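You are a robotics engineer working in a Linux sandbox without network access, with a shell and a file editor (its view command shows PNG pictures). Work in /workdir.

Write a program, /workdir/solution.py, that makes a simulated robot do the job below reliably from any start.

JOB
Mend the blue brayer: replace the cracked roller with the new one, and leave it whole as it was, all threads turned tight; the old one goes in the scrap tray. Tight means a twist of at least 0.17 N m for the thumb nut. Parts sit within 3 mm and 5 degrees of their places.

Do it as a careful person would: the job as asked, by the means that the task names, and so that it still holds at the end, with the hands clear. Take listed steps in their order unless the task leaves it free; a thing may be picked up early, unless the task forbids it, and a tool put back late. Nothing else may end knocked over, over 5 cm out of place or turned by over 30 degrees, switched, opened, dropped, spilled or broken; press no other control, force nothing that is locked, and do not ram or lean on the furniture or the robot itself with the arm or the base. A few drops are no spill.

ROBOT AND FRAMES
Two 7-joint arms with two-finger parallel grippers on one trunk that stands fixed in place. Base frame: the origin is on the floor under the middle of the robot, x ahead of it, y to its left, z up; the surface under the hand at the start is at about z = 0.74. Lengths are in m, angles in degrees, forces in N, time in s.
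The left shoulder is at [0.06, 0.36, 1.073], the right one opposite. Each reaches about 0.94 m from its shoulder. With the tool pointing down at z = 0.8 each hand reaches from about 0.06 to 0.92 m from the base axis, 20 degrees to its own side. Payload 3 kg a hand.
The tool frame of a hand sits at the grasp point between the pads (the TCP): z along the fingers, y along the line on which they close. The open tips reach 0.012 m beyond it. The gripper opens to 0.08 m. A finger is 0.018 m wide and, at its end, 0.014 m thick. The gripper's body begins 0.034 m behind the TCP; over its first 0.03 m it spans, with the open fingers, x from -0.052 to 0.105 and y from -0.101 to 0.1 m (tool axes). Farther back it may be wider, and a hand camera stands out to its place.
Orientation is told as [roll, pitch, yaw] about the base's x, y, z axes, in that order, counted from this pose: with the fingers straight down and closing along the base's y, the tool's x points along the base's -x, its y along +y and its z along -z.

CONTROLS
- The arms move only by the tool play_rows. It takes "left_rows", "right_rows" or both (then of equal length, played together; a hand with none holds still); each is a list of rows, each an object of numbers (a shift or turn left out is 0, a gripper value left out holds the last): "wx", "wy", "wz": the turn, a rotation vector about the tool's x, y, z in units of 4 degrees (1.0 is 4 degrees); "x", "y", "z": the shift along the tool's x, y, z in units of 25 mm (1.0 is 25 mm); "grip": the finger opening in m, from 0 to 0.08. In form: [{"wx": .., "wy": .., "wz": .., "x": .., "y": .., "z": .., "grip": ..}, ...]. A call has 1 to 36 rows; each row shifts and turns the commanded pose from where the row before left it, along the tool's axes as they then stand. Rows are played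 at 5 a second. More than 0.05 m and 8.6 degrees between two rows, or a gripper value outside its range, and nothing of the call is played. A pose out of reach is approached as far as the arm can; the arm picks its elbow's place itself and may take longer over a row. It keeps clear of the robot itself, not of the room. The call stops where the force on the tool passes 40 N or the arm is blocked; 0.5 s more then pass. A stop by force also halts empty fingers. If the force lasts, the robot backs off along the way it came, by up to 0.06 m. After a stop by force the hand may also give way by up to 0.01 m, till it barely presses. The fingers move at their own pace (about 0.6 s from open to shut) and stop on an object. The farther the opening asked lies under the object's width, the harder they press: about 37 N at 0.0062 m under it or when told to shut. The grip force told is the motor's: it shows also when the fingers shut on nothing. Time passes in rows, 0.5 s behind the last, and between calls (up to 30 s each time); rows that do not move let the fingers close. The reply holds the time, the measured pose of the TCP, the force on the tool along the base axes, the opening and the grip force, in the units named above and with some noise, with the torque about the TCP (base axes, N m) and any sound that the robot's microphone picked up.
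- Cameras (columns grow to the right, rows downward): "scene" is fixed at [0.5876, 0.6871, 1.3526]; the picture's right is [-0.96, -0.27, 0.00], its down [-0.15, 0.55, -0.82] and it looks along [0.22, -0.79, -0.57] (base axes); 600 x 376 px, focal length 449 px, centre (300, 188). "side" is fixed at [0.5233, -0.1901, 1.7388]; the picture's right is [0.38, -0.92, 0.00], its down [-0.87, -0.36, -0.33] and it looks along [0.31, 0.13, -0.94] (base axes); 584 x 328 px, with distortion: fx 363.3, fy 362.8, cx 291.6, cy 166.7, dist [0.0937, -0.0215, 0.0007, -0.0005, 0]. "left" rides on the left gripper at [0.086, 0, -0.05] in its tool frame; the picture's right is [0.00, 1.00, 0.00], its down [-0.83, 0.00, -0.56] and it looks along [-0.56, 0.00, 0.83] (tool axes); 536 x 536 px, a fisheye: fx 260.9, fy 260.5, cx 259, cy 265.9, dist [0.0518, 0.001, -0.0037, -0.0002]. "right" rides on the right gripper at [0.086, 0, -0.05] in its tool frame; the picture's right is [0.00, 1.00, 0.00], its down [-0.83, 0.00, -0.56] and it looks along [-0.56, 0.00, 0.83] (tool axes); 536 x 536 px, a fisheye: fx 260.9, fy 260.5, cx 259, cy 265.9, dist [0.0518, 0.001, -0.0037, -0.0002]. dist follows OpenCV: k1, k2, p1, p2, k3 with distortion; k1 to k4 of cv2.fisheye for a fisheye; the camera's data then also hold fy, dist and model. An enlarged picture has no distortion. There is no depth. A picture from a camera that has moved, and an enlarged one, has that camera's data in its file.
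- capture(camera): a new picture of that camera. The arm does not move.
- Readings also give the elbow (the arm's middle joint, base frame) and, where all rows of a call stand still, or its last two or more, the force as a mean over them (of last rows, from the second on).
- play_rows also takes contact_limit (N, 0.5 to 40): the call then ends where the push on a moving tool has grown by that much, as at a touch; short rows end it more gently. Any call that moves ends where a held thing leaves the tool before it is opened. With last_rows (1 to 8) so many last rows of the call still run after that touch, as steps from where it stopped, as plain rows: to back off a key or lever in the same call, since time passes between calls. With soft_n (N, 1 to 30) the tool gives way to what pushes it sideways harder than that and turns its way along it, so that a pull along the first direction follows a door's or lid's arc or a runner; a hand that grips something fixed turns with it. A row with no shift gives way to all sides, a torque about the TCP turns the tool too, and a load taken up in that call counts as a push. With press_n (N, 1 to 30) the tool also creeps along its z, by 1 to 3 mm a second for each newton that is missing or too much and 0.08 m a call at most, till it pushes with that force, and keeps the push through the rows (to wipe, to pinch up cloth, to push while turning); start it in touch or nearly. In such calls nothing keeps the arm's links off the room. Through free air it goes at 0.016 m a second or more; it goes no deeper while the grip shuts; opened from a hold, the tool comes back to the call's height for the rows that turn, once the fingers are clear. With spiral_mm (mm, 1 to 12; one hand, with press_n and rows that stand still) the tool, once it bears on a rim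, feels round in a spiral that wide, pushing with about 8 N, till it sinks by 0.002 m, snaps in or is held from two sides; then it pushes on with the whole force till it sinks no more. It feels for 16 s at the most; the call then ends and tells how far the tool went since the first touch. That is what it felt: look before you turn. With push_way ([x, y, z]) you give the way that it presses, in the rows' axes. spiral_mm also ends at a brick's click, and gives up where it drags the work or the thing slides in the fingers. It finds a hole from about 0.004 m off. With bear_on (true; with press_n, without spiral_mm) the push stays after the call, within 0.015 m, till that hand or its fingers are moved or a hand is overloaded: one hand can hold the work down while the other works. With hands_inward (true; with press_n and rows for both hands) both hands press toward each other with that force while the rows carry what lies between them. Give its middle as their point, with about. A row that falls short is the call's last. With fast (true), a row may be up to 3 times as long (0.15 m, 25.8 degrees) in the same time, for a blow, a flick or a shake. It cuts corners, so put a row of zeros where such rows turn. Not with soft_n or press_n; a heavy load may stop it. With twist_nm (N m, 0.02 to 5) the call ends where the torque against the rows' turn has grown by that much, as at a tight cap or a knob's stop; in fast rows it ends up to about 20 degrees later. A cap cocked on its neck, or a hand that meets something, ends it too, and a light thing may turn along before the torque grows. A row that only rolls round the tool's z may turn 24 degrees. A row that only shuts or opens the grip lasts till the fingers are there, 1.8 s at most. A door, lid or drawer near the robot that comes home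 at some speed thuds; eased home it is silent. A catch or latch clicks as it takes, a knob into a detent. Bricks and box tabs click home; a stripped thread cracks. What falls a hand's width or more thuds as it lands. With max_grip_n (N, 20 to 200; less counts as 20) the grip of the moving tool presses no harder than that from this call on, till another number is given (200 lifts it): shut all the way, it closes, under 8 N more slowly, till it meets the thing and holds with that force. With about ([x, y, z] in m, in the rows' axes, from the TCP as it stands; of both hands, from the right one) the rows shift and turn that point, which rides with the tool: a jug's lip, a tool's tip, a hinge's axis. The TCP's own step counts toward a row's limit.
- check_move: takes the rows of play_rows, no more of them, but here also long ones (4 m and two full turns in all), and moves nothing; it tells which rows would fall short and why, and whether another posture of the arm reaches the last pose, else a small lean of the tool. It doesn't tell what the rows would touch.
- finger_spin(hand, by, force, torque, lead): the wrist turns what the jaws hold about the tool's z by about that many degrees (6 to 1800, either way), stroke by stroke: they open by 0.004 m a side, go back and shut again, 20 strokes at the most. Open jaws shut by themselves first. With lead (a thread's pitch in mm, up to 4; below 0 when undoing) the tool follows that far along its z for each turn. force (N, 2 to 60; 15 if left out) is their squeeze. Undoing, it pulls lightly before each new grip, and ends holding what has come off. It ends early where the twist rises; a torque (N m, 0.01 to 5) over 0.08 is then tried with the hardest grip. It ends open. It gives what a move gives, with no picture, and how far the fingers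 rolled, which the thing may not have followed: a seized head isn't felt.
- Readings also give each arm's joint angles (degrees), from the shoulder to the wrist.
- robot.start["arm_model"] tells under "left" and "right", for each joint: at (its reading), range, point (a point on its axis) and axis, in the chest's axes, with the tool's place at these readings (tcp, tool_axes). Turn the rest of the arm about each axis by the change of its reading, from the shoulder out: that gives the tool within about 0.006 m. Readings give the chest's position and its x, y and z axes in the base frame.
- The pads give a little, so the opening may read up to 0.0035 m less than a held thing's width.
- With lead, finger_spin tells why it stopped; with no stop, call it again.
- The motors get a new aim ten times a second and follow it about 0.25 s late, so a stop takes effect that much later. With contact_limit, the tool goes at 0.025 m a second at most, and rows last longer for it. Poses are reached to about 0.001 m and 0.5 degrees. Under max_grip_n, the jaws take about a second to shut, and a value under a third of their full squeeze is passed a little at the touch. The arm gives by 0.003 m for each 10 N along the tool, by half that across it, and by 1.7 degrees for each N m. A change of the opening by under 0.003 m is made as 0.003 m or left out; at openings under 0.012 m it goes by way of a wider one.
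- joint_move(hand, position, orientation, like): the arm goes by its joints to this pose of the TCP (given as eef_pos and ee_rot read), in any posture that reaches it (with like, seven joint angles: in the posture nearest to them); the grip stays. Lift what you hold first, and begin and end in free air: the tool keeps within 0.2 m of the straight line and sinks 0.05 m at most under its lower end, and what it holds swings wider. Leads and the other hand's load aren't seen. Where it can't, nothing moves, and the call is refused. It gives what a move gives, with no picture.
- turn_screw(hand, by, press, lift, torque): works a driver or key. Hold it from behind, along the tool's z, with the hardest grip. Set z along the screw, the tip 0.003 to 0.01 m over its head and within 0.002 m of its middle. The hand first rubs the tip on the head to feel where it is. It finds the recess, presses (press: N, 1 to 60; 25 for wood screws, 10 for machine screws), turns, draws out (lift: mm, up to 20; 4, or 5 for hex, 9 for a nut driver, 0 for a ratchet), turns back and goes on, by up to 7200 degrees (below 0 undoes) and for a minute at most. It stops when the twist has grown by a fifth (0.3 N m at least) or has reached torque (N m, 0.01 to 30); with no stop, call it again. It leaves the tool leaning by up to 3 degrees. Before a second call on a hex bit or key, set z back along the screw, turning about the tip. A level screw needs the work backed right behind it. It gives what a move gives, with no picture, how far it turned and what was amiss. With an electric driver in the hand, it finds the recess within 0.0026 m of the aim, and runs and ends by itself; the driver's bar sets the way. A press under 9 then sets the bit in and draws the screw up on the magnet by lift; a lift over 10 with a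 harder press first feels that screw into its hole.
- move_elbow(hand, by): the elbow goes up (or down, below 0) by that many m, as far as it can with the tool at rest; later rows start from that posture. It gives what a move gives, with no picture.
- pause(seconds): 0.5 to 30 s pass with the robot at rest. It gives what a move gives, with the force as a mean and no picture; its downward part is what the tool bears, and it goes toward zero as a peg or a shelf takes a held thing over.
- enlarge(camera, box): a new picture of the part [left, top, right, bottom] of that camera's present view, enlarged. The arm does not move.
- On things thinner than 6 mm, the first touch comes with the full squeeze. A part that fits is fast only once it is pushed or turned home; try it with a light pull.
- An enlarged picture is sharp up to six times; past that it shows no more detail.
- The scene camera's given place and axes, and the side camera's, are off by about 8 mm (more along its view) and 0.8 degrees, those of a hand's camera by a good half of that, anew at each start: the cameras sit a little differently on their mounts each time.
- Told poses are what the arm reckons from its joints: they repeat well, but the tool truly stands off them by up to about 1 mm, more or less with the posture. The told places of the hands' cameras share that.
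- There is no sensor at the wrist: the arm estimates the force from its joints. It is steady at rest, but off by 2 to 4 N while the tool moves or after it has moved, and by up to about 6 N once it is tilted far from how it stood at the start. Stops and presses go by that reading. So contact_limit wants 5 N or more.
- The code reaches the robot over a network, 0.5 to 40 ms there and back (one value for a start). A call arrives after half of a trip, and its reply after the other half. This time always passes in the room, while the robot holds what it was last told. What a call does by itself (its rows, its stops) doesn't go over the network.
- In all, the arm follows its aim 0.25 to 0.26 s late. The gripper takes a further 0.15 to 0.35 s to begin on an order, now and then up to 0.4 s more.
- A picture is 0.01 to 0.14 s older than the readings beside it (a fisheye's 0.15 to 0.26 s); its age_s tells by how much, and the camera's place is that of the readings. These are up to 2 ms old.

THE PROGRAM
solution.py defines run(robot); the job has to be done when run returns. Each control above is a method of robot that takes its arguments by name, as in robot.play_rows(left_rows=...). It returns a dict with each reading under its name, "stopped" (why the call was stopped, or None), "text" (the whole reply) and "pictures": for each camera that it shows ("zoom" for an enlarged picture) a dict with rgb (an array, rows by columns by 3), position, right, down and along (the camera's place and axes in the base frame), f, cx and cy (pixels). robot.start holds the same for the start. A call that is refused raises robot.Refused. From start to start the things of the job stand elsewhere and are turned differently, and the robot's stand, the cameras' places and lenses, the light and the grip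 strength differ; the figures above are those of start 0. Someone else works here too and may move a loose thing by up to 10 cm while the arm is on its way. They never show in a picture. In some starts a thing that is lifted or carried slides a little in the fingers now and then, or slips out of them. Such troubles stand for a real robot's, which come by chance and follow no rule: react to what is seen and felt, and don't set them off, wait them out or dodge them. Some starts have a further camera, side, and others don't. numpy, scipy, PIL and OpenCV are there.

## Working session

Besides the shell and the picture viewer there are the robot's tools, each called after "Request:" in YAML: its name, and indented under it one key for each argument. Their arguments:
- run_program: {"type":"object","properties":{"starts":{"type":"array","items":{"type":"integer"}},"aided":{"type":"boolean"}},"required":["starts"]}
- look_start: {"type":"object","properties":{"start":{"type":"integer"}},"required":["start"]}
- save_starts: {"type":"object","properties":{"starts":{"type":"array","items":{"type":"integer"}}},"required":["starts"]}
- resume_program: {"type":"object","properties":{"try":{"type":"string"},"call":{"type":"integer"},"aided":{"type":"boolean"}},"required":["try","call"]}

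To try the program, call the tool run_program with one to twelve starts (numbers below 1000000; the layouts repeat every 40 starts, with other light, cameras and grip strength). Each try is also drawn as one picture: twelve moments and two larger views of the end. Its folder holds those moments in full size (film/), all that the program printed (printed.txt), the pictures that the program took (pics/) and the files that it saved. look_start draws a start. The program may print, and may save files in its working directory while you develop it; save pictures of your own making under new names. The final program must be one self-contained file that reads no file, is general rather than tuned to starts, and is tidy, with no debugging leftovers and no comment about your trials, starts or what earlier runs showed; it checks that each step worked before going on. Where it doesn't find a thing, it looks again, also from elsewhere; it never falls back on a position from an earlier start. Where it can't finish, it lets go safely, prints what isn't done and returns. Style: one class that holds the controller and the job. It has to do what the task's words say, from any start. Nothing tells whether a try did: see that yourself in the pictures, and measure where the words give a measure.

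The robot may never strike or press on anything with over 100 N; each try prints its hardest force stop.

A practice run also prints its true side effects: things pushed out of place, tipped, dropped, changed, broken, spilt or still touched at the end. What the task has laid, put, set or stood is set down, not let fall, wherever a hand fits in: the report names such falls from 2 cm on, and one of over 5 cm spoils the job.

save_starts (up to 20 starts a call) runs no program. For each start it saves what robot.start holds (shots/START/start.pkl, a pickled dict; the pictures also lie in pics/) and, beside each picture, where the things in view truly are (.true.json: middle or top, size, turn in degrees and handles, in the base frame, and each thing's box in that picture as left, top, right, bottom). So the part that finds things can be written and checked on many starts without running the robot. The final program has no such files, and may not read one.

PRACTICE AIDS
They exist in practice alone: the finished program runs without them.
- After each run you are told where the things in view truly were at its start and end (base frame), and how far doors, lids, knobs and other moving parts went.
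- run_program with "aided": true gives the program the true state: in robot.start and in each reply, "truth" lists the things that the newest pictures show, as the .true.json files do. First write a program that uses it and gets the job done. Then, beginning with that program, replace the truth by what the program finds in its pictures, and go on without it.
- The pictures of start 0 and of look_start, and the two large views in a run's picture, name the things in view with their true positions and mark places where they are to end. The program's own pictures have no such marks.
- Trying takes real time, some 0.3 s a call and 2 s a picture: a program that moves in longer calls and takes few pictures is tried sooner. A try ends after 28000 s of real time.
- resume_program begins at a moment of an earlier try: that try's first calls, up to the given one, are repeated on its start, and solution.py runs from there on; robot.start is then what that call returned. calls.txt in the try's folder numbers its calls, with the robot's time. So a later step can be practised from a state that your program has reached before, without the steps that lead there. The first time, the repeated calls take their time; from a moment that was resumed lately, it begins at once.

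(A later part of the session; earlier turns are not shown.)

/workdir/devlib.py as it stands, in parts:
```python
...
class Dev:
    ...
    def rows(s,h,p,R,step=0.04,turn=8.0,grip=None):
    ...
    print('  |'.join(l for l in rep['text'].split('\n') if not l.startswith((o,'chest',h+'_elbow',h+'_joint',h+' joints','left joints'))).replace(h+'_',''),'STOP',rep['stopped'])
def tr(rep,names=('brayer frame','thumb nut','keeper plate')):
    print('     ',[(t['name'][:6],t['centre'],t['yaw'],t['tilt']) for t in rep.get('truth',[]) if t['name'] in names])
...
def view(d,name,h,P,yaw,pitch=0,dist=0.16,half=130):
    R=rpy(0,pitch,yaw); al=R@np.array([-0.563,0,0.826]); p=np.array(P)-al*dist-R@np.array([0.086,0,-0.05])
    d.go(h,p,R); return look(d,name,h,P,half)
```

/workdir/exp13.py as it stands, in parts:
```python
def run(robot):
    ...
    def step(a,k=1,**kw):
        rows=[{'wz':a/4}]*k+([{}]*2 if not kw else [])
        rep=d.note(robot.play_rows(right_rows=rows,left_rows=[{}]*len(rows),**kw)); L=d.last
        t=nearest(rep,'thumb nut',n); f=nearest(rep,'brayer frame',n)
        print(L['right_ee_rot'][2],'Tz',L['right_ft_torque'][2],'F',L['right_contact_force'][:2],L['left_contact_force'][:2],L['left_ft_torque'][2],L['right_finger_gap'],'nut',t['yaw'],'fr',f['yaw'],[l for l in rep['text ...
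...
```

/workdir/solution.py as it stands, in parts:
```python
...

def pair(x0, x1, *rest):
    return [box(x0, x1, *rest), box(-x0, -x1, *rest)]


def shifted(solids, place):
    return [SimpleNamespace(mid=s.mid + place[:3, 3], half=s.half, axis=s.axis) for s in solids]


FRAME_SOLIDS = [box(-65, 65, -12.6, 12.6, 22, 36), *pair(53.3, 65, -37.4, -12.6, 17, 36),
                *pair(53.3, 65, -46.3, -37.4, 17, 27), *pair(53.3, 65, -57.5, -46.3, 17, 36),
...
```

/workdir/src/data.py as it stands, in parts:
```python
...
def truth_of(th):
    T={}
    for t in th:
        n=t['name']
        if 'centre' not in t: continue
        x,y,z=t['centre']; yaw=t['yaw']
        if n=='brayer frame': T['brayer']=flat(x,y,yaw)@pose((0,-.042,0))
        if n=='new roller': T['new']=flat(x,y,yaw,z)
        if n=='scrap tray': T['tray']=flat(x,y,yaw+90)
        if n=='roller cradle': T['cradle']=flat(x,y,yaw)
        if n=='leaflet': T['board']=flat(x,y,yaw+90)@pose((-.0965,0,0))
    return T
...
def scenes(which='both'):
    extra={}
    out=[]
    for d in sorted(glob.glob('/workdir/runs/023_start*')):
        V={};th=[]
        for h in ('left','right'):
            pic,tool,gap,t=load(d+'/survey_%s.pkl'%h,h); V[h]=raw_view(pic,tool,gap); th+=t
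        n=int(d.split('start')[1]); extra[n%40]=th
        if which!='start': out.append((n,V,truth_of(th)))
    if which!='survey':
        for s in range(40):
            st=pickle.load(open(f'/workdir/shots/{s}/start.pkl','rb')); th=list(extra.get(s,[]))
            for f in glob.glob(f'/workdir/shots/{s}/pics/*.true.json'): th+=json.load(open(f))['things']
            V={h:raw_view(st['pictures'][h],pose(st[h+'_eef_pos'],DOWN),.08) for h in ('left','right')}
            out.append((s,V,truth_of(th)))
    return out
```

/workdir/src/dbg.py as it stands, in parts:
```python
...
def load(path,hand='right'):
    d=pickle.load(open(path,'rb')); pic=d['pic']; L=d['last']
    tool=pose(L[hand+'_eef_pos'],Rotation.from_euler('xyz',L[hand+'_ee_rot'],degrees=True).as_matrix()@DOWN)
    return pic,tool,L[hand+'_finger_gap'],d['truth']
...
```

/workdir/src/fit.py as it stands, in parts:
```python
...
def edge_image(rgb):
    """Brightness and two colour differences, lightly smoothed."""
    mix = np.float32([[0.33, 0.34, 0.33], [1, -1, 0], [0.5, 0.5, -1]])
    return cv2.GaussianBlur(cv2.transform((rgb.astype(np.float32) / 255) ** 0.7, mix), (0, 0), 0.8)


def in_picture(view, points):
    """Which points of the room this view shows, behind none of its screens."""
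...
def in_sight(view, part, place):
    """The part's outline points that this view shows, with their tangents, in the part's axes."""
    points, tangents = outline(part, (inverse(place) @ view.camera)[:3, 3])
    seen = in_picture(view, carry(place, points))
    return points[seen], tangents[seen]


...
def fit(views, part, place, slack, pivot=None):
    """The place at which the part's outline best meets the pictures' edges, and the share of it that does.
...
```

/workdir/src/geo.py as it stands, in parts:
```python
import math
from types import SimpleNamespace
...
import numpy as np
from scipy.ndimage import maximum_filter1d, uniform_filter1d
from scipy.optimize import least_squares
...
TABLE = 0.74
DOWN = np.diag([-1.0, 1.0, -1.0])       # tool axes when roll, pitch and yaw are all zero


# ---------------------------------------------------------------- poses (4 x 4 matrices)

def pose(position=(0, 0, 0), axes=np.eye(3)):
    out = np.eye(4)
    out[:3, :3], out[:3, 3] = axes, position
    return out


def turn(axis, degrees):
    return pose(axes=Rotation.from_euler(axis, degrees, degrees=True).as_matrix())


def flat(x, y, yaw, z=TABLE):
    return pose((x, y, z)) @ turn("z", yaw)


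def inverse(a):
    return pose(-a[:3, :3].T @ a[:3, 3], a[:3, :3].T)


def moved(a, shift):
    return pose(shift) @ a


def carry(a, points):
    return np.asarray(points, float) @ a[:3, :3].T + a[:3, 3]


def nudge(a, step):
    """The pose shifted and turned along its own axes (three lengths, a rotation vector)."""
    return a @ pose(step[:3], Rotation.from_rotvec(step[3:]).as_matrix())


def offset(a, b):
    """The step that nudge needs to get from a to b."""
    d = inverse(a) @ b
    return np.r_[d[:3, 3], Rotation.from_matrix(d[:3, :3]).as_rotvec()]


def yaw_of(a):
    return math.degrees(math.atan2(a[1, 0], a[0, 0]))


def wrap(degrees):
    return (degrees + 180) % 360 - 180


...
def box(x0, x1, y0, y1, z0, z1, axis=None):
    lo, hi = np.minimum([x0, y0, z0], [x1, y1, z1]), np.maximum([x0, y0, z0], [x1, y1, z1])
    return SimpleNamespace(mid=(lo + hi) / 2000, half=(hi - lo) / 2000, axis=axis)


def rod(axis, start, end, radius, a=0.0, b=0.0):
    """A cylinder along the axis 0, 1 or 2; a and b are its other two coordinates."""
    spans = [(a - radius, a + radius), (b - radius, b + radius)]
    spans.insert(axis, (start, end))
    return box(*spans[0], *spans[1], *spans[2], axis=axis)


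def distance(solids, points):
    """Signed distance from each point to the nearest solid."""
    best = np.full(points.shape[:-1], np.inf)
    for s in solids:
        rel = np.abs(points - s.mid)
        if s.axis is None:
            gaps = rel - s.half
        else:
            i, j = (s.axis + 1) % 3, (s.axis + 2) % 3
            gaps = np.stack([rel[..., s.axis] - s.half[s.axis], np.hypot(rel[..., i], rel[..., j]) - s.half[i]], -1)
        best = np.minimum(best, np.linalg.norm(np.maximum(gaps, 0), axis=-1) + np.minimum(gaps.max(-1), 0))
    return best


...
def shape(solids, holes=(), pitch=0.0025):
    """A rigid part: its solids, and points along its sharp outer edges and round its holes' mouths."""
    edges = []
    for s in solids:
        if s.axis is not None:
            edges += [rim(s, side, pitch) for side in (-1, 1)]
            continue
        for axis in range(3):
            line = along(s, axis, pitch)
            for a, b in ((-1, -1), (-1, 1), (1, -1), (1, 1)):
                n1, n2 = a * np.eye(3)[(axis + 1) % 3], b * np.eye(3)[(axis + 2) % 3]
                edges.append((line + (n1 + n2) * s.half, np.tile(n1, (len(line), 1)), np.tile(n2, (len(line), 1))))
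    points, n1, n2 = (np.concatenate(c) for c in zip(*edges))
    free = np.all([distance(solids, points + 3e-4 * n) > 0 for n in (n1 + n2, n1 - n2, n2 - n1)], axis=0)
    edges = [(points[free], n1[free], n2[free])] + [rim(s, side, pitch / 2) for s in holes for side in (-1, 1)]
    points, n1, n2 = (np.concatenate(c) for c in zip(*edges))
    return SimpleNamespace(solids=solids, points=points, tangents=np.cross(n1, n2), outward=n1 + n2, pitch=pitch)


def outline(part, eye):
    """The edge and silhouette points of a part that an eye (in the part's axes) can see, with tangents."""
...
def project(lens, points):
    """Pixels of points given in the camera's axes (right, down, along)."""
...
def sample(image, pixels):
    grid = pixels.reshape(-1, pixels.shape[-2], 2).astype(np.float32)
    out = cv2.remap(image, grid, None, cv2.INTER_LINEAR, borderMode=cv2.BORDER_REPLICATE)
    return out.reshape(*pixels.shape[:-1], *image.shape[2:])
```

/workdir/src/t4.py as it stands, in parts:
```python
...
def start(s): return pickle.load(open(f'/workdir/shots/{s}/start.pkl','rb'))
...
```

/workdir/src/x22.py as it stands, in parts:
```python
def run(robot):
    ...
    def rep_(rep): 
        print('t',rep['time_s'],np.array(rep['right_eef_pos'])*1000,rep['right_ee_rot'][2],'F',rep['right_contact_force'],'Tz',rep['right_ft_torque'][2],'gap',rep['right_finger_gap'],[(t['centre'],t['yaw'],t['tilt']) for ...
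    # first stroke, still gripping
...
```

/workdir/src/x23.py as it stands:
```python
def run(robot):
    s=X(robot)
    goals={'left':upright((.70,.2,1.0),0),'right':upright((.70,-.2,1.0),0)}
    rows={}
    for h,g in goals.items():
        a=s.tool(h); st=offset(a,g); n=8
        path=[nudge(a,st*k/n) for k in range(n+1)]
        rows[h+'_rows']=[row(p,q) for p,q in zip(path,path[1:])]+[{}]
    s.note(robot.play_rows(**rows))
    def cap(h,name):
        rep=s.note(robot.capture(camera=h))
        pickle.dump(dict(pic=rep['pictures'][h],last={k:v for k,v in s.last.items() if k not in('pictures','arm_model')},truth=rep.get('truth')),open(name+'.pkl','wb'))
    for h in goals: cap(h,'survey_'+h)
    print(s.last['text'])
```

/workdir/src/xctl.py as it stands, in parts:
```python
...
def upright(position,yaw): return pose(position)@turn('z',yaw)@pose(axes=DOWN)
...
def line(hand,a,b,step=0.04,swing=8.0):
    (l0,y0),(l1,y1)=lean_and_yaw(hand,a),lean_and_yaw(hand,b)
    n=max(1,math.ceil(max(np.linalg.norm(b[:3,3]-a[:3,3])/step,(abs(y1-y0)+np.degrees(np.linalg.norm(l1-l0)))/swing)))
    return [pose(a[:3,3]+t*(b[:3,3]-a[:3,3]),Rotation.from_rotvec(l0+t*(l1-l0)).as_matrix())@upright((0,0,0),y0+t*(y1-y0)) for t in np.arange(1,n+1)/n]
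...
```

```bash
cd /workdir/src && python3 - <<'EOF'
s=open('geo.py').read()
s='''"""Mends the brayer: swaps its cracked roller for the new one and puts the old one in the scrap tray.

The left hand steadies the brayer by its handle while the right one works on it. Things are found in the hand
cameras' pictures by their colours and outlines, and are looked at again just before each grip and each fitting.
Places are 4 x 4 matrices in the base frame, in m; the sizes of parts are given in mm.
"""
'''+s
s=s.replace('''# ---------------------------------------------------------------- poses (4 x 4 matrices)''','''# ---------------------------------------------------------------- poses''')
s=s.replace('''def inverse(a):''','''def upright(position, yaw):
    """A tool pose with the fingers straight down."""
    return pose(position) @ turn("z", yaw) @ pose(axes=DOWN)


def inverse(a):''')
s=s.replace('''def moved(a, shift):
    return pose(shift) @ a
''','''def raised(a, height):
    return pose((0, 0, height)) @ a


def backed(tool, length):
    return tool @ pose((0, 0, -length))
''')
s=s.replace('''def yaw_of(a):''','''def apart(a, b):
    """How far two poses differ, in m and in degrees."""
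    step = offset(a, b)
    return np.linalg.norm(step[:3]), math.degrees(np.linalg.norm(step[3:]))


def yaw_of(a):''')
s=s.replace('''def distance(solids, points):''','''def pair(x0, x1, *rest):
    return [box(x0, x1, *rest), box(-x0, -x1, *rest)]


def shifted(solids, place):
    return [SimpleNamespace(mid=s.mid + place[:3, 3], half=s.half, axis=s.axis) for s in solids]


def distance(solids, points):''')
s=s.replace('''    return SimpleNamespace(solids=solids, points=points, tangents=np.cross(n1, n2), outward=n1 + n2, pitch=pitch)
''','''    return SimpleNamespace(solids=solids, points=points, tangents=np.cross(n1, n2), outward=n1 + n2, pitch=pitch,
                           bounds=box(*1000 * np.c_[points.min(0), points.max(0)].ravel()))


def gap_between(a, at_a, b, at_b):
    """The least distance between two placed shapes; exact only where it is under 4 cm."""
    least = 0.04
    for one, other, relation in ((a, b, inverse(at_b) @ at_a), (b, a, inverse(at_a) @ at_b)):
        points = carry(relation, one.points)
        points = points[np.all(np.abs(points - other.bounds.mid) < other.bounds.half + least, axis=1)]
        if len(points):
            least = min(least, distance(other.solids, points).min())
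    return least
''')
open('geo.py','w').write(s)
EOF
cat > parts.py <<'EOF'
from geo import *

# ---------------------------------------------------------------- the hand and the things on the table

HAND_SOLIDS = [box(-21, 21, -102, 102, -110, -33), box(-53, -29, -18, 18, -83, -45), rod(2, -270, -110, 47)]
HAND = shape(HAND_SOLIDS + [box(76, 113, -18, 18, -87, -48), box(21, 76, -18, 18, -100, -70)], pitch=0.008)


@functools.lru_cache(maxsize=None)
def jaws(millimetres):
    """The two fingers at this opening."""
    half, solids = millimetres / 2, []
    for side in (-1, 1):
        solids += [box(-10, 10, side * half, side * (half + 15), -12, 12.5),
                   box(-11, 11, side * (half + 4), side * (half + 28), -34, -10)]
    return shape(solids, pitch=0.005)


# The brayer's axes: the origin on the table midway between the studs, x along the roller, y along the handle.
FRAME = [box(-65, 65, -12.6, 12.6, 22, 36), *pair(53.3, 65, -37.4, -12.6, 17, 36),
         *pair(53.3, 65, -46.3, -37.4, 17, 27), *pair(53.3, 65, -57.5, -46.3, 17, 36),
         *pair(53.5, 64.7, -56.5, -45, 0, 17), *pair(53.5, 64.7, 0.3, 11, 0, 22),
         rod(2, 36, 51.8, 3, -50), rod(2, 36, 51.8, 3, 50), rod(1, 12.6, 30.7, 8, 0, 27.4)]
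HANDLE = [rod(1, 30.7, 142, 13.7, 0, 27.4)]
ROLLER = shape([rod(0, -49.5, 49.5, 21.9), rod(0, -51, 51, 20.5), rod(0, -64, 64, 3.4)])
KEEPER = shape([box(-64.8, 64.8, -12.7, 12.4, 0, 5.1), *pair(53.3, 64.8, -56.7, -12.7, 0, 5.1),
                box(-12.9, 12.9, -10.4, 2.6, 5.1, 19.7)], [rod(2, 0, 5.1, 3.4, -50), rod(2, 0, 5.1, 3.4, 50)])
NUT = shape([rod(2, 6.5, 15, 12.75), rod(2, 15, 16, 11.7), rod(2, 0, 6.5, 8.4)], [rod(2, 0, 16, 3.3)], 0.0012)
CRADLE = shape([box(-65, 65, -63, 63, 0, 6), *pair(53.3, 65, -63, 63, 6, 27), *pair(53.3, 65, -63, -44.5, 27, 36),
                *pair(53.3, 65, -35.5, 35.5, 27, 36), *pair(53.3, 65, 44.5, 63, 27, 36)])
TRAY = shape([box(-88, 88, -58, 58, 0, 4), *pair(87, 90, -57, 57, 0, 30), box(-87, 87, 57, 60, 0, 30),
              box(-87, 87, -60, -57, 0, 30)], pitch=0.004)
BOARD = shape([box(0, 2, -210, 210, 0, 297)], pitch=0.005)

ROLLER_RADIUS = 0.0219
HOLD = pose((0, 0.122, 0.026)) @ turn("x", -20) @ upright((0, 0, 0), -90)     # the left tool on the handle
NUT_LEVEL = 0.022           # height of the right tool over a nut's seat while it turns the nut
STROKE = 120                # degrees that a nut is turned between two grips
FREE_RISE = 0.006           # a nut that has left its thread rests this high over its seat
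STROKES_TO_FREE = 19


def grip(point, yaw, lean, depth):
    """A tool pose in a part's axes that stops short of the point by depth, leaning about its closing line."""
    return backed(upright(point, yaw) @ turn("y", lean), depth)


def patch(weight, solid):
    """Points on a flat box and just round it, weighted so that they sum up how its colour stands out."""
    wide = solid.half > 0
    inner = np.stack(np.meshgrid(*[np.linspace(-h, h, 7) if h else [0.0] for h in solid.half]), -1).reshape(-1, 3)
    border = inner[np.any(np.abs(inner[:, wide]) > 0.99 * solid.half[wide], axis=1)]
    outer = border / np.maximum(solid.half, 1e-9) * (solid.half + 0.012)
    weights = np.r_[np.full(len(inner), weight / len(inner)), np.full(len(outer), -weight / len(outer))]
    return np.c_[solid.mid + np.r_[0.85 * inner, outer], weights]


def thing(name, part, bulk=None, tint=1.0, patches=(), period=360, rest=np.eye(4), spins=(np.eye(4),), **more):
    """Something on the table.

    part is the outline that pictures show, bulk what is to be kept clear of, tint how much bluer than the table its
    patches are. It lies in the pose rest, looks alike after period degrees, and is as good after any of its spins.
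    """
    return SimpleNamespace(name=name, part=part, bulk=shape(bulk or part.solids, pitch=0.006), tint=tint, period=period,
                           patches=np.concatenate([np.zeros((0, 4)), *(patch(*p) for p in patches)]), rest=rest,
                           spins=spins, place=None, mounted=False, **more)


def roller(name, tint):
    """The first grips are those that also suit the brayer, where the hand leans away from the bar."""
    return thing(name, ROLLER, tint=tint, patches=[(1, box(-51, 51, -22, 22, 0, 0))], period=180,
                 rest=pose((0, 0, ROLLER_RADIUS)), width=0.043, opening=0.056,
                 spins=[turn("x", roll) @ turn("z", yaw) for roll in (0, -12, 12, -25, 25, -36, 36) for yaw in (0, 180)],
                 grips=[grip((x, 0, 0), 0, lean, 0.006) for lean in (0, -15, 15, 30, 45) for x in (0, -0.02, 0.02, -0.036)],
                 seat=pose((0, -0.042, 0.031)), seat_spin=turn("x", 25), seat_grips=3, hovers=(0.034, 0.013), sunk=0.0025)


def lug_grips(height):
    return [grip((0, -0.004, height + 0.0125), yaw, lean, 0.008) for lean in (0, -18, 18, 35) for yaw in (90, 270)]


def keeper():
    return thing("keeper plate", KEEPER, tint=0.18, width=0.0253, opening=0.036, grips=lug_grips(0),
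                 patches=[(0.6, box(-65, 65, -12, 12, 5, 5)), *((0.2, arm) for arm in pair(54, 64, -56, -26, 5, 5))],
                 seat=pose((0, 0, 0.036)), seat_spin=np.eye(4), seat_grips=1, hovers=(0.026, 0.0185), sunk=0.0025)


def nut(name, x, first_yaw):
    """first_yaw is where a stroke begins, in the brayer's axes, so that the right hand stays clear of the left."""
    return thing(name, NUT, tint=-0.3, patches=[(1, box(-9, 9, -9, 9, 12, 12))], period=1, width=0.024, opening=0.036,
                 spins=[turn("z", yaw) for yaw in range(0, 360, 30)], first_yaw=first_yaw,
                 grips=[grip((0, 0, 0.011), 0, lean, depth) for lean, depth in ((0, 0.0105), (-15, 0.008), (30, 0.008))],
                 seat=pose((x, 0, 0.041)), seat_spin=turn("z", 90), seat_grips=1, hovers=(0.02, 0.013), sunk=0.008)


def brayer():
    return thing("brayer", shape(FRAME), tint=0.18, width=0.0253, opening=0.036, grips=lug_grips(0.036),
                 patches=[(0.5, box(-65, 65, -64, 6, 36, 36)), (-0.3, box(-11, 11, 50, 140, 27, 27)),
                          *((-0.15, top) for top in pair(40, 60, -10, 10, 52, 52))])


def fixtures():
    return (thing("instruction board", BOARD, [box(-3, 40, -225, 225, -10, 305)], 0.15,
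                  [(1, box(0, 0, -210, 210, 0, 40))], rest=turn("y", 27)),
            thing("scrap tray", TRAY, tint=-0.25, patches=[(1, box(-90, 90, -60, 60, 15, 15))], period=180),
            thing("roller cradle", CRADLE, period=180))
EOF
sed -i 's/^import math/import functools\nimport math/' geo.py
cat > find.py <<'EOF'
from fit import *

CELL = 0.003
GROUND = np.stack(np.meshgrid(np.arange(0.3, 1.26, CELL), np.arange(-0.72, 0.72, CELL), indexing="ij"), -1)
GROUND = np.dstack([GROUND, np.full(GROUND.shape[:2], TABLE)])


def plan_view(view):
    """The picture laid on the table: its brightness and blueness against the table's, and its edges' directions."""
    pixels = project(view.lens, carry(inverse(view.camera), GROUND))
    fine = sample(view.image, cv2.resize(pixels, None, fx=2, fy=2))
    gx, gy = (cv2.Sobel(fine, cv2.CV_32F, *order, scale=1 / 8) for order in ((0, 1), (1, 0)))
    edges = np.dstack([(gy * gy - gx * gx).sum(-1), -2 * (gx * gy).sum(-1)])
    power = np.linalg.norm(edges, axis=-1)
    edges /= (np.maximum(power, 2 * cv2.GaussianBlur(power, (0, 0), 2.5)) + 0.01 ** 2)[..., None]
    edges = cv2.resize(cv2.GaussianBlur(edges, (0, 0), 1), None, fx=0.5, fy=0.5)
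    seen = in_picture(view, GROUND.reshape(-1, 3)).reshape(GROUND.shape[:2])
    colour = np.log(sample(cv2.GaussianBlur(view.rgb.astype(np.float32), (0, 0), 1.5), pixels) + 8)
    nearby = np.linalg.norm(GROUND - view.camera[:3, 3] - (0.1, 0, 0), axis=-1)[seen]
    colour -= np.median(colour[seen][nearby < np.percentile(nearby, 25)], axis=0)
    return SimpleNamespace(camera=view.camera, seen=seen, edges=edges[..., 0] + 1j * edges[..., 1],
                           light=colour.mean(-1), blue=colour[..., 2] - colour[..., 0])


def search(plan, clear, item, where, yaws):
    """The likeliest places of a thing that lies on the table, best first, each with its score.

    Only the clear cells of the plan view count, and the thing's origin has to be in one of the cells marked in where.
    """
    eye, patches = plan.camera[:3, 3], item.patches
    edges, tint = plan.edges * clear, np.clip(plan.blue / item.tint, -1, 1) * clear
    if len(patches):
        where = where & maximum_filter(tint > 0.6, 21)
    tile = max(8, int(0.26 * (eye[2] - TABLE) / CELL))
    cells, stride = np.argwhere(where), [where.shape[1], 1]
    turned = [(yaw, turn("z", yaw) @ item.rest) for yaw in yaws]

    @functools.lru_cache(maxsize=None)
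    def marks(way):
        points, tangents = outline(item.part, np.array(way) * 0.1)
        low = np.flatnonzero(carry(item.rest, points)[:, 2] < 0.06)
        low = low[::1 + len(low) // 200]
        return len(low), np.r_[points[low], points[low] + 1e-3 * tangents[low], patches[:, :3]]

    found = []
    for key in np.unique(cells // tile, axis=0):
        mine = cells[np.all(cells // tile == key, axis=1)]
        centre = np.round(mine.mean(0)).astype(int)
        origin = GROUND[tuple(centre)]
        for yaw, lying in turned:
            way = (eye - origin) @ lying[:3, :3]
            count, points = marks(tuple(np.round(4 * way / np.linalg.norm(way))))
            points = carry(lying, points) + origin
            scale = (eye[2] - TABLE) / (eye[2] - points[:, 2])
            shadow = eye[:2] + (points[:, :2] - eye[:2]) * scale[:, None]
            runs = (shadow[count:2 * count] - shadow[:count]) @ [1, 1j]
            weights = np.conj(runs ** 2) / (np.abs(runs) + 1e-9) / np.abs(runs).sum()
            shifts = np.round((mine - centre) * scale.mean()).astype(int)
            at = np.round((shadow - GROUND[0, 0, :2]) / CELL).astype(int) @ stride + (shifts @ stride)[:, None]
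            score = (2 * np.einsum("sn,n", edges.take(at[:, :count], mode="clip"), weights).real
                     + np.einsum("sn,n", tint.take(at[:, 2 * count:], mode="clip"), patches[:, 3]))
            found.append((score.max(), *(origin[:2] + shifts[score.argmax()] * CELL / scale.mean()), yaw))
    kept = []
    for score, x, y, yaw in sorted(found, reverse=True):
        if len(kept) < 5 and all(math.hypot(x - k[1], y - k[2]) > 0.015 or abs(wrap(yaw - k[3])) > 20 for k in kept):
            kept.append((score, x, y, yaw))
    return [(score, flat(x, y, yaw) @ item.rest) for score, x, y, yaw in kept]
EOF
sed -i 's/^from scipy.ndimage import maximum_filter1d, uniform_filter1d/from scipy.ndimage import maximum_filter, maximum_filter1d, uniform_filter1d/' geo.py
python3 -c "
import pickle
for s in range(0,40,3):
    st=pickle.load(open(f'/workdir/shots/{s}/start.pkl','rb')); print(st['chest position'],st['arm_model']['right']['point'][0],st['left_ee_rot'],st['pictures']['right']['f'],st['pictures']['right']['cx'],st['pictures']['right']['rgb'].shape)
"
```

```text
[-0.0, -0.0, 1.0731] [0.06, -0.36, 0.0] [0.0, 0.0, 0.0] 260.9 259.0 (536, 536, 3)
[-0.0001, -0.0, 1.0729] [0.06, -0.36, 0.0] [0.0, 0.0, 0.1] 260.9 259.0 (536, 536, 3)
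[0.0001, -0.0, 1.073] [0.06, -0.36, 0.0] [-0.1, -0.1, 0.0] 260.9 259.0 (536, 536, 3)
[-0.0, -0.0001, 1.073] [0.06, -0.36, 0.0] [0.0, -0.1, -0.1] 260.9 259.0 (536, 536, 3)
[-0.0002, 0.0001, 1.073] [0.06, -0.36, 0.0] [-0.1, 0.0, 0.3] 260.9 259.0 (536, 536, 3)
[0.0001, 0.0, 1.0729] [0.06, -0.36, 0.0] [0.0, 0.0, -0.1] 260.9 259.0 (536, 536, 3)
[0.0001, -0.0001, 1.073] [0.06, -0.36, 0.0] [-0.1, 0.0, 0.1] 260.9 259.0 (536, 536, 3)
[0.0, 0.0, 1.073] [0.06, -0.36, 0.0] [0.0, 0.0, 0.0] 260.9 259.0 (536, 536, 3)
[-0.0001, 0.0, 1.0731] [0.06, -0.36, 0.0] [0.0, 0.0, 0.0] 260.9 259.0 (536, 536, 3)
[0.0001, -0.0, 1.073] [0.06, -0.36, 0.0] [0.0, 0.1, -0.1] 260.9 259.0 (536, 536, 3)
[-0.0001, -0.0001, 1.0729] [0.06, -0.36, 0.0] [0.0, 0.0, 0.0] 260.9 259.0 (536, 536, 3)
[-0.0, -0.0001, 1.0731] [0.06, -0.36, 0.0] [0.0, 0.0, 0.1] 260.9 259.0 (536, 536, 3)
[-0.0, -0.0001, 1.0729] [0.06, -0.36, 0.0] [0.0, -0.1, 0.0] 260.9 259.0 (536, 536, 3)
[0.0002, 0.0001, 1.0731] [0.06, -0.36, 0.0] [0.0, 0.0, 0.0] 260.9 259.0 (536, 536, 3)
```

```bash
cd /workdir/src && cat > plan.py <<'EOF'
from geo import *

# ---------------------------------------------------------------- the arms

SIDE = {"left": 1, "right": -1}
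OTHER = {"left": "right", "right": "left"}
SHOULDER = {hand: np.array([0.06, 0.36 * side, 1.073]) for hand, side in SIDE.items()}
REST = {hand: upright((0.45, 0.42 * side, 1.0), 0) for hand, side in SIDE.items()}
LOOKOUTS = {hand: [upright((x, y * side, z), yaw * side) for x, y, z, yaw in (
    (0.70, 0.20, 1.0, 0), (0.66, 0.40, 0.98, 15), (0.72, 0.03, 0.99, -20), (0.58, 0.25, 0.95, 0), (0.72, 0.28, 0.93, -70))]
    for hand, side in SIDE.items()}
HOVER = 0.045               # the hand takes its last look this far from a grip
TRIES = 6


def middle_yaw(hand, point):
    """The yaw at which the wrist is midway between its stops."""
    way = point - SHOULDER[hand]
    return math.degrees(math.atan2(way[1], way[0])) - 45 * SIDE[hand]


def lean_and_yaw(hand, tool):
    """The tool's lean as a rotation vector, and its yaw counted within the wrist's range."""
    up = -tool[:3, 2]
    sine = math.hypot(up[0], up[1])
    lean = np.array([-up[1], up[0], 0]) * math.atan2(sine, up[2]) / max(sine, 1e-9)
    yaw, middle = math.degrees(math.atan2(-tool[1, 0] - tool[0, 1], tool[1, 1] - tool[0, 0])), middle_yaw(hand, tool[:3, 3])
    return lean, middle + wrap(yaw - middle)


def reaches(hand, tool, spare=0.0):
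    inward = SHOULDER[hand] - backed(tool, 0.207)[:3, 3]
    across = inward - (inward @ tool[:3, 2]) * tool[:3, 2]
    stretch = np.linalg.norm(inward - 0.088 * across / np.linalg.norm(across))
    return stretch < 0.697 - spare and abs(lean_and_yaw(hand, tool)[1] - middle_yaw(hand, tool[:3, 3])) < 145


def awkwardness(hand, tool):
    lean, yaw = lean_and_yaw(hand, tool)
    return 0.6 * np.linalg.norm(lean) + abs(yaw - middle_yaw(hand, tool[:3, 3]) - 45 * SIDE[hand]) / 1500


def line(hand, a, b, step):
    """Tool poses from a, not included, straight to b, no two farther apart than one row may take."""
    (lean0, yaw0), (lean1, yaw1) = lean_and_yaw(hand, a), lean_and_yaw(hand, b)
    swing = abs(yaw1 - yaw0) + math.degrees(np.linalg.norm(lean1 - lean0))
    count = max(1, math.ceil(max(apart(a, b)[0] / step, swing / 8) - 1e-6))
    return [pose(a[:3, 3] + t * (b[:3, 3] - a[:3, 3]), Rotation.from_rotvec(lean0 + t * (lean1 - lean0)).as_matrix())
            @ upright((0, 0, 0), yaw0 + t * (yaw1 - yaw0)) for t in np.arange(1, count + 1) / count]


def row(a, b):
    step = offset(a, b)
    return dict(zip(("x", "y", "z", "wx", "wy", "wz"), np.r_[step[:3] / 0.025, np.degrees(step[3:]) / 4].tolist()))


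def rolls(degrees, step=24):
    """Rows that add so many degrees to the yaw of an upright tool."""
    count = math.ceil(abs(degrees) / step)
    return [{"wz": -degrees / count / 4} for _ in range(count)]


def hand_bodies(tool, opening):
    return [(HAND, tool), (jaws(round(1000 * opening)), tool)]


def lowest(bodies):
    """Height of the lowest point of these placed shapes over the table."""
    return min((body.points @ at[2, :3]).min() + at[2, 3] for body, at in bodies) - TABLE


def least_gap(bodies, others):
    return min((gap_between(*body, *other) for body in bodies for other in others), default=0.04)
EOF
cat > main.py <<'EOF'
from find import *
from parts import *
from plan import *


class Mender:
    """Drives both arms through the job and keeps track of where everything is."""

    def __init__(self, robot):
        self.robot, self.readings = robot, dict(robot.start)
        self.lens, self.eye = {}, {}
        self.correction = {hand: np.eye(4) for hand in SIDE}        # how each hand's camera truly sits on its mount
        self.table = {"front": 0.45, "right": -0.6}
        self.board, self.tray, self.cradle = fixtures()
        self.brayer, self.keeper = brayer(), keeper()
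        self.old, self.new = roller("cracked roller", 0.2), roller("new roller", 0.55)
        self.nuts = [nut("near thumb nut", -0.05, 5), nut("far thumb nut", 0.05, 55)]
        self.parts = [self.old, self.new, self.keeper, *self.nuts]
        self.things = [self.board, self.tray, self.brayer, *self.parts, self.cradle]
        for part in (self.old, self.keeper, *self.nuts):
            self.mount(part, True)
        self.load = self.carrier = self.grasp = None                # what is carried, by which hand, its place in it
        self.steadied = False                                       # the left hand holds the brayer's handle
        self.home = self.bench = None                               # where the brayer was found, where it is mended

    # ------------------------------------------------------------ readings and motion

    def call(self, control, **arguments):
        reply = getattr(self.robot, control)(**arguments)
        self.readings.update(reply)
        if self.load:
            self.load.place = self.tool(self.carrier) @ self.grasp
        return reply

    def tool(self, hand):
        turned = Rotation.from_euler("xyz", self.readings[hand + "_ee_rot"], degrees=True)
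        return pose(self.readings[hand + "_eef_pos"], turned.as_matrix() @ DOWN)

    def gap(self, hand):
        return self.readings[hand + "_finger_gap"]

    def play(self, hand, rows, **options):
        """Plays the rows and tells why they were stopped, if they were. A steadying hand gets rows that stand still."""
        for first in range(0, len(rows), 36):
            some = rows[first:first + 36]
            still = {"left_rows": [{}] * len(some)} if self.steadied else {}
            stopped = self.call("play_rows", **{**still, hand + "_rows": some}, **options)["stopped"]
            if stopped:
                return stopped
        return None

    def glide(self, hand, goals, step, **options):
        """Goes in straight lines through the goals."""
        path = [self.tool(hand)]
        for goal in goals:
            path += line(hand, path[-1], goal, step)
        return self.play(hand, [row(a, b) for a, b in zip(path, path[1:])], **options)

    def steer(self, hand, goal):
        """Makes a short move as exactly as the arm can."""
        for _ in range(3):
            shift, angle = apart(self.tool(hand), goal)
            if (shift < 0.0004 and angle < 0.3) or self.glide(hand, [goal], 0.008):
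                break

    def ease(self, hand, goal):
        """Goes slowly to the goal or till something bears; tells how far short it ended."""
        for _ in range(2):
            stopped = self.glide(hand, [goal], 0.004, contact_limit=9)
            short = apart(self.tool(hand), goal)[0]
            if not stopped or short < 0.0025 or self.slipped():
                break
        return short

    def set_jaws(self, hand, opening):
        if abs(self.gap(hand) - opening) > 0.0025:
            self.play(hand, [{"grip": opening}])

    def route(self, hand, goal):
        """Tool poses that lead to the goal, no higher than is needed to clear what lies on the way."""
        others = self.obstacles(self.load) + hand_bodies(self.tool(OTHER[hand]), self.gap(OTHER[hand]))
        margin = 0.006 if self.load else 0.012
        path = [self.tool(hand)] + line(hand, self.tool(hand), goal, 0.02 if self.load else 0.04)
        levels = []
        for tool in path:
            for lift in np.arange(0, 0.25, 0.005):
                bodies = hand_bodies(raised(tool, lift), self.gap(hand))
                if self.load:
                    bodies.append((self.load.bulk, raised(tool, lift) @ self.grasp))
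                if lowest(bodies) > margin and least_gap(bodies, others) > margin:
                    break
            else:
                raise RuntimeError(f"the {hand} hand finds no free way")
            levels.append(tool[2, 3] + lift)
        path = [raised(tool, level - tool[2, 3]) for tool, level in zip(path, maximum_filter1d(levels, 3))]
        return [path[0], *path, path[-1], goal]

    def travel(self, hand, goal):
        """Moves one hand through free air, the other being out of the way. False if its load slips out."""
        other = OTHER[hand]
        if not self.steadied and goal is not REST[hand] and apart(self.tool(other), REST[other])[0] > 0.03:
            self.travel(other, REST[other])
        for _ in range(3):
            if apart(self.tool(hand), goal)[0] < 0.004 and apart(self.tool(hand), goal)[1] < 2:
                return True
            stopped = self.glide(hand, self.route(hand, goal), 0.025 if self.load else 0.048)
            if self.slipped():
                return False
            if stopped:
                self.glide(hand, [raised(self.tool(hand), 0.02)], 0.01)
        if apart(self.tool(hand), goal)[0] > 0.004:
            raise RuntimeError(f"the {hand} hand is held up on its way")
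        return True

    def slipped(self):
        return bool(self.load) and self.gap(self.carrier) < self.load.width - 0.005

    def free_hands(self):
        return ["right"] if self.steadied else ["right", "left"]

    # ------------------------------------------------------------ seeing

    def as_view(self, hand, picture):
        camera = pose(picture["position"], np.c_[picture["right"], picture["down"], picture["along"]])
        fingers = [(HAND_SOLIDS + jaws(round(1000 * self.gap(h))).solids, self.tool(h)) for h in SIDE]
        return SimpleNamespace(lens=picture, rgb=picture["rgb"], image=edge_image(picture["rgb"]),
                               camera=camera @ self.correction[hand], fingers=fingers, screens=fingers)

    def capture(self, hand):
        self.call("pause", seconds=0.5)
        view = self.as_view(hand, self.call("capture", camera=hand)["pictures"][hand])
        self.lens[hand] = view.lens
        self.eye[hand] = inverse(self.tool(hand)) @ view.camera
        return view

    def look(self, hand, points):
        """Enlarged pictures of these points: several, where they spread too wide for one."""
        self.call("pause", seconds=0.5)
        size = self.lens[hand]["rgb"].shape[0] - 1
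        pixels = project(self.lens[hand], carry(inverse(self.tool(hand) @ self.eye[hand]), points))
        groups, views = [np.clip(pixels, 0, size)], []
        while groups:
            group = groups.pop()
            middle, spread = (group.min(0) + group.max(0)) / 2, np.ptp(group, axis=0)
            if spread.max() > 240:
                beyond = group[:, spread.argmax()] > middle[spread.argmax()]
                groups += [group[beyond], group[~beyond]]
                continue
            half = max(spread.max() / 2 + 25, 50)
            middle = np.clip(middle, half, size - half)
            corners = [int(v) for v in (*(middle - half), *(middle + half))]
            views.append(self.as_view(hand, self.call("enlarge", camera=hand, box=corners)["pictures"]["zoom"]))
        return views

    def screen(self, views, item):
        """Notes in the views what may hide the item."""
        for view in views:
            view.screens = view.fingers + [(body.solids, at) for body, at in self.obstacles(item)]

    def match(self, views, item, slack, pivot=None):
        """Corrects the item's place from the views; tells whether they show it."""
        self.screen(views, item)
        place, share = fit(views, item.part, item.place, slack, pivot)
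        if share < 0.62:
            place, share = max((place, share), fit(views, item.part, item.place, 2.5 * np.array(slack), pivot),
                               key=lambda result: result[1])
        if share > 0.45:
            item.place = place
        return share > 0.45

    def observe(self, hand, item):
        return self.match(self.look(hand, carry(item.place, item.part.points)), item, item.slack)

    def spot(self, hand, view, plan, item):
        """Searches one picture for the item, and confirms the find in enlarged ones."""
        self.screen([view], item)
        clear = minimum_filter(in_picture(view, GROUND.reshape(-1, 3)).reshape(plan.seen.shape), 3)
        where = maximum_filter(clear, 15) & (GROUND[..., 0] > self.table["front"]) & (GROUND[..., 0] < 1.08)
        where &= (GROUND[..., 1] > self.table["right"] - 0.1) & (GROUND[..., 1] < 0.55)
        step = math.degrees(0.0055 / item.part.bounds.half.max())
        yaws = np.arange(-50, 50, step) if item is self.board else np.arange(0, item.period, step)
        finds = [(score, *fit([view], item.part, place, 1.5 * np.array(item.slack)))
                 for score, place in search(plan, clear, item, where, yaws) if score > (0.9 if len(item.patches) else 0.2)]
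        for _, item.place, share in sorted(finds, key=lambda find: -find[0] - 2 * find[2])[:3]:
            if share > 0.5 if item is self.board else self.observe(hand, item):
                return True
        item.place = None
        return False

    def measure_table(self, plan):
        """Finds the table's near edge and its right one, or how far the picture shows that it goes."""
        top = minimum_filter(plan.seen & (plan.light > -0.55), 3)
        ahead = np.abs(GROUND[0, :, 1] - plan.camera[1, 3]) < 0.15
        self.table["front"] = np.median(GROUND[top[:, ahead].argmax(0), 0, 0])
        beside = np.abs(GROUND[:, 0, 0] - self.table["front"] - 0.15) < 0.1
        self.table["right"] = np.median(GROUND[0, top[beside].argmax(1), 1])

    def survey(self, items, hands=None):
        """Looks for the items from one lookout after another till all are found."""
        for item in items:
            item.place = None
        for index in range(len(LOOKOUTS["right"])):
            for hand in hands or self.free_hands():
                missing = [item for item in items if item.place is None]
                lookout = LOOKOUTS[hand][index]
                if missing and self.hand_room(hand, lookout, 0.08) > 0.03:
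                    self.travel(hand, lookout)
                    view = self.capture(hand)
                    plan = plan_view(view)
                    if hand == "right" and index == 0:
                        self.measure_table(plan)
                    for item in missing:
                        self.spot(hand, view, plan, item)

    def find(self, item, hands=None):
        self.survey([item], hands)
        if item.place is None:
            raise RuntimeError(f"the {item.name} is nowhere to be seen")

    def calibrate(self, hand):
        """Finds how the hand's camera sits on its mount, by looking at the brayer from three sides."""
        item, sides = self.brayer, []
        for turned in (-80, 0, 80):
            above = carry(item.place, (0, -0.02, 0.11))
            for back in np.arange(0, 0.4, 0.01):
                tool = upright(above + back * (SHOULDER[hand] - above), middle_yaw(hand, above) + turned)
                if reaches(hand, tool) and self.hand_room(hand, tool, self.gap(hand)) > 0.02:
                    self.travel(hand, tool)
                    if hand not in self.lens:
                        self.capture(hand)
                    sides.append(self.look(hand, carry(item.place, item.part.points)))
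                    self.screen(sides[-1], item)
                    break
        for slack in ((7, 7, 5, 1, 1, 3), (2, 2, 2, 0.7, 0.7, 1)):
            seen = [(views, *fit(views, item.part, item.place, slack)) for views in sides]
            seen = [(views, place) for views, place, share in seen if share > 0.45]
            if len(seen) < 2:
                return False
            place, correction = agree(seen, item.part, item.place, self.correction[hand])
            for view in (view for views in sides for view in views):
                view.camera = view.camera @ correction
            item.place, self.correction[hand] = place, self.correction[hand] @ correction
            self.eye[hand] = self.eye[hand] @ correction
        return len(seen) == len(sides)

    def calibrate_surely(self, hand):
        for _ in range(3):
            if self.calibrate(hand):
                return
            self.find(self.brayer)
        raise RuntimeError(f"the {hand} camera does not show the brayer clearly")

    # ------------------------------------------------------------ planning

    def mount(self, part, mounted):
        """Counts a part as one with the brayer, or as a thing of its own."""
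        part.mounted = mounted
        part.place = None if mounted else self.brayer.place @ part.seat
        solids = FRAME + [solid for p in self.parts if p.mounted for solid in shifted(p.part.solids, p.seat)]
        self.brayer.part, self.brayer.bulk = shape(solids), shape(solids + HANDLE, pitch=0.006)

    def obstacles(self, *ignored):
        return [(item.bulk, item.place) for item in self.things
                if item.place is not None and all(item is not other for other in ignored)]

    def hand_room(self, hand, tool, opening, *ignored):
        """The room that a hand has in this pose. The other hand counts where it will stay."""
        other = hand_bodies(self.tool("left"), self.gap("left")) if self.steadied else []
        bodies = hand_bodies(tool, opening)
        return least_gap(bodies, self.obstacles(*ignored) + other) if lowest(bodies) > 0.002 else 0

    def on_table(self, item, place, margin):
        points = carry(place, item.bulk.points)
        return points[:, 0].min() > self.table["front"] + margin and points[:, 1].min() > self.table["right"] + margin

    def ways(self, item, place, among=None):
        """The hands and grips that suit the item at this place (None: in its seat), each with its best tool pose.

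        among narrows the choice to the hands and grips of other ways, whose costs then add. The cheapest comes first.
        """
        if among is None:
            grips = item.grips if place is not None else item.grips[:item.seat_grips]
            among = [SimpleNamespace(hand=hand, grip=g, cost=5 * abs(g[0, 3]))
                     for hand in (self.free_hands() if place is not None else ["right"]) for g in grips]
        if place is None:
            return [SimpleNamespace(hand=way.hand, grip=way.grip, cost=way.cost, tool=self.seat_of(item) @ way.grip)
                    for way in among if way.hand == "right" and any(way.grip is g for g in item.grips[:item.seat_grips])]
        found = []
        for way in among:
            tools = [place @ spin @ way.grip for spin in item.spins]
            best = SimpleNamespace(hand=way.hand, grip=way.grip, cost=np.inf)
            for cost, tool in sorted(((way.cost + awkwardness(way.hand, t), t) for t in tools), key=lambda pair: pair[0]):
                stops = (tool, backed(tool, HOVER))
                if cost < best.cost and all(reaches(way.hand, stop) for stop in stops):
                    room = min(gap_between(HAND, tool, item.bulk, place),
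                               *(self.hand_room(way.hand, stop, item.opening, item) for stop in stops))
                    cost += 60 * max(0.012 - room, 0)
                    if room > 0.0015 and cost < best.cost:
                        best.cost, best.tool = cost, tool
            if best.cost < np.inf:
                found.append(best)
        return sorted(found, key=lambda way: way.cost)

    def seat_of(self, part):
        return self.brayer.place @ part.seat @ part.seat_spin

    def work_poses(self, bench):
        """The hands' poses, with their openings, that mending takes when the brayer stands at this place."""
        poses = [("left", bench @ HOLD, 0.05)]
        poses += [("right", bench @ p.seat @ p.seat_spin @ p.grips[0], p.opening) for p in (self.old, self.keeper)]
        return poses + [("right", bench @ part.seat @ upright((0, 0, NUT_LEVEL), part.first_yaw + turned), 0.032)
                        for part in self.nuts for turned in (0, STROKE / 2, STROKE)]

    def work_space(self, bench):
        return [(self.brayer.bulk, bench)] + [body for _, tool, opening in self.work_poses(bench)
                                              for body in hand_bodies(tool, opening)]

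    def good_bench(self, bench, *ignored, spare=0.0):
        """Whether both arms can do their work with the brayer at this place."""
        return (abs(yaw_of(bench) - 5) < 17 and self.on_table(self.brayer, bench, 0.008 + spare)
                and all(reaches(hand, tool, 0.008 + spare) for hand, tool, _ in self.work_poses(bench))
                and least_gap(self.work_space(bench), self.obstacles(self.brayer, *ignored)) > 0.008 + 1.5 * spare)

    def choose_bench(self):
        """The nearest good place for the brayer, if need be one that the new roller has to leave."""
        here = self.brayer.place
        benches = [flat(x, y, yaw) for x in np.arange(self.table["front"] + 0.08, 0.8, 0.01)
                   for y in np.arange(-0.26, 0.16, 0.01) for yaw in (-8, 0, 8, 16)]
        benches.sort(key=lambda bench: apart(here, bench)[0] + apart(here, bench)[1] / 1500)
        if self.good_bench(here):
            return here
        starts = self.ways(self.brayer, here)
        for ignored in ((), (self.new,)):
            for bench in benches:
                if self.good_bench(bench, *ignored, spare=0.005) and (ignored or self.ways(self.brayer, bench, starts)):
                    return bench
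        raise RuntimeError("there is no room to mend the brayer")

    def free_spot(self, item, starts, ends):
        """A place on the table where one of the ways in starts can lay the item and one in ends can fetch it.

        It is near, and well within reach of the hand that will want the item next.
        """
        here = (item.place if item.place is not None else self.seat_of(item))[:2, 3]
        shoulder = SHOULDER["left" if item is self.old else "right"][:2]
        busy = self.work_space(self.bench) if self.bench is not None else []
        along = yaw_of(self.bench if busy else np.eye(4))
        spots = [(math.dist(here, (x, y)) + 2 * max(math.dist(shoulder, (x, y)) - 0.7, 0) + abs(turned) / 1500, x, y, turned)
                 for x in np.arange(self.table["front"], 0.9, 0.015)
                 for y in np.arange(self.table["right"], self.bench[1, 3] if busy else 0.2, 0.015)
                 for turned in ((0, 45, -45, 90) if item.period == 180 else (0,))]
        others = self.obstacles(item)
        for room in (0.03, 0.015):
            for _, x, y, turned in sorted(spots):
                place = flat(x, y, along + turned) @ item.rest
                if (self.on_table(item, place, room) and least_gap([(item.bulk, place)], others) > room
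                        and least_gap([(item.bulk, place)], busy) > room / 2):
                    laid = self.ways(item, place, starts)
                    if laid and self.ways(item, place, ends):
                        return place, next(way for way in starts if way.hand == laid[0].hand and way.grip is laid[0].grip)
        raise RuntimeError(f"there is no room to lay the {item.name} down")

    # ------------------------------------------------------------ handling

    def close_on(self, hand, tool, width, opening):
        """Goes in from the last look and grips; backs out again if what it meets is not what was seen."""
        self.steer(hand, backed(tool, HOVER))
        if self.ease(hand, tool) < 0.003:
            self.play(hand, [{"grip": 0}])
            if abs(self.gap(hand) - width) < 0.004:
                return True
        self.back_out(hand, opening)
        return False

    def back_out(self, hand, opening):
        self.load = None
        self.set_jaws(hand, opening)
        self.glide(hand, [backed(self.tool(hand), HOVER)], 0.012)

    def approach(self, hand, tool, opening, item):
        """Goes near a grip for a last look. False if the item is no longer where it was; it is then found anew."""
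        before = item.place
        self.set_jaws(hand, opening)
        self.travel(hand, backed(tool, HOVER))
        if not self.observe(hand, item):
            self.find(item)
            return False
        shift, angle = apart(before, item.place)
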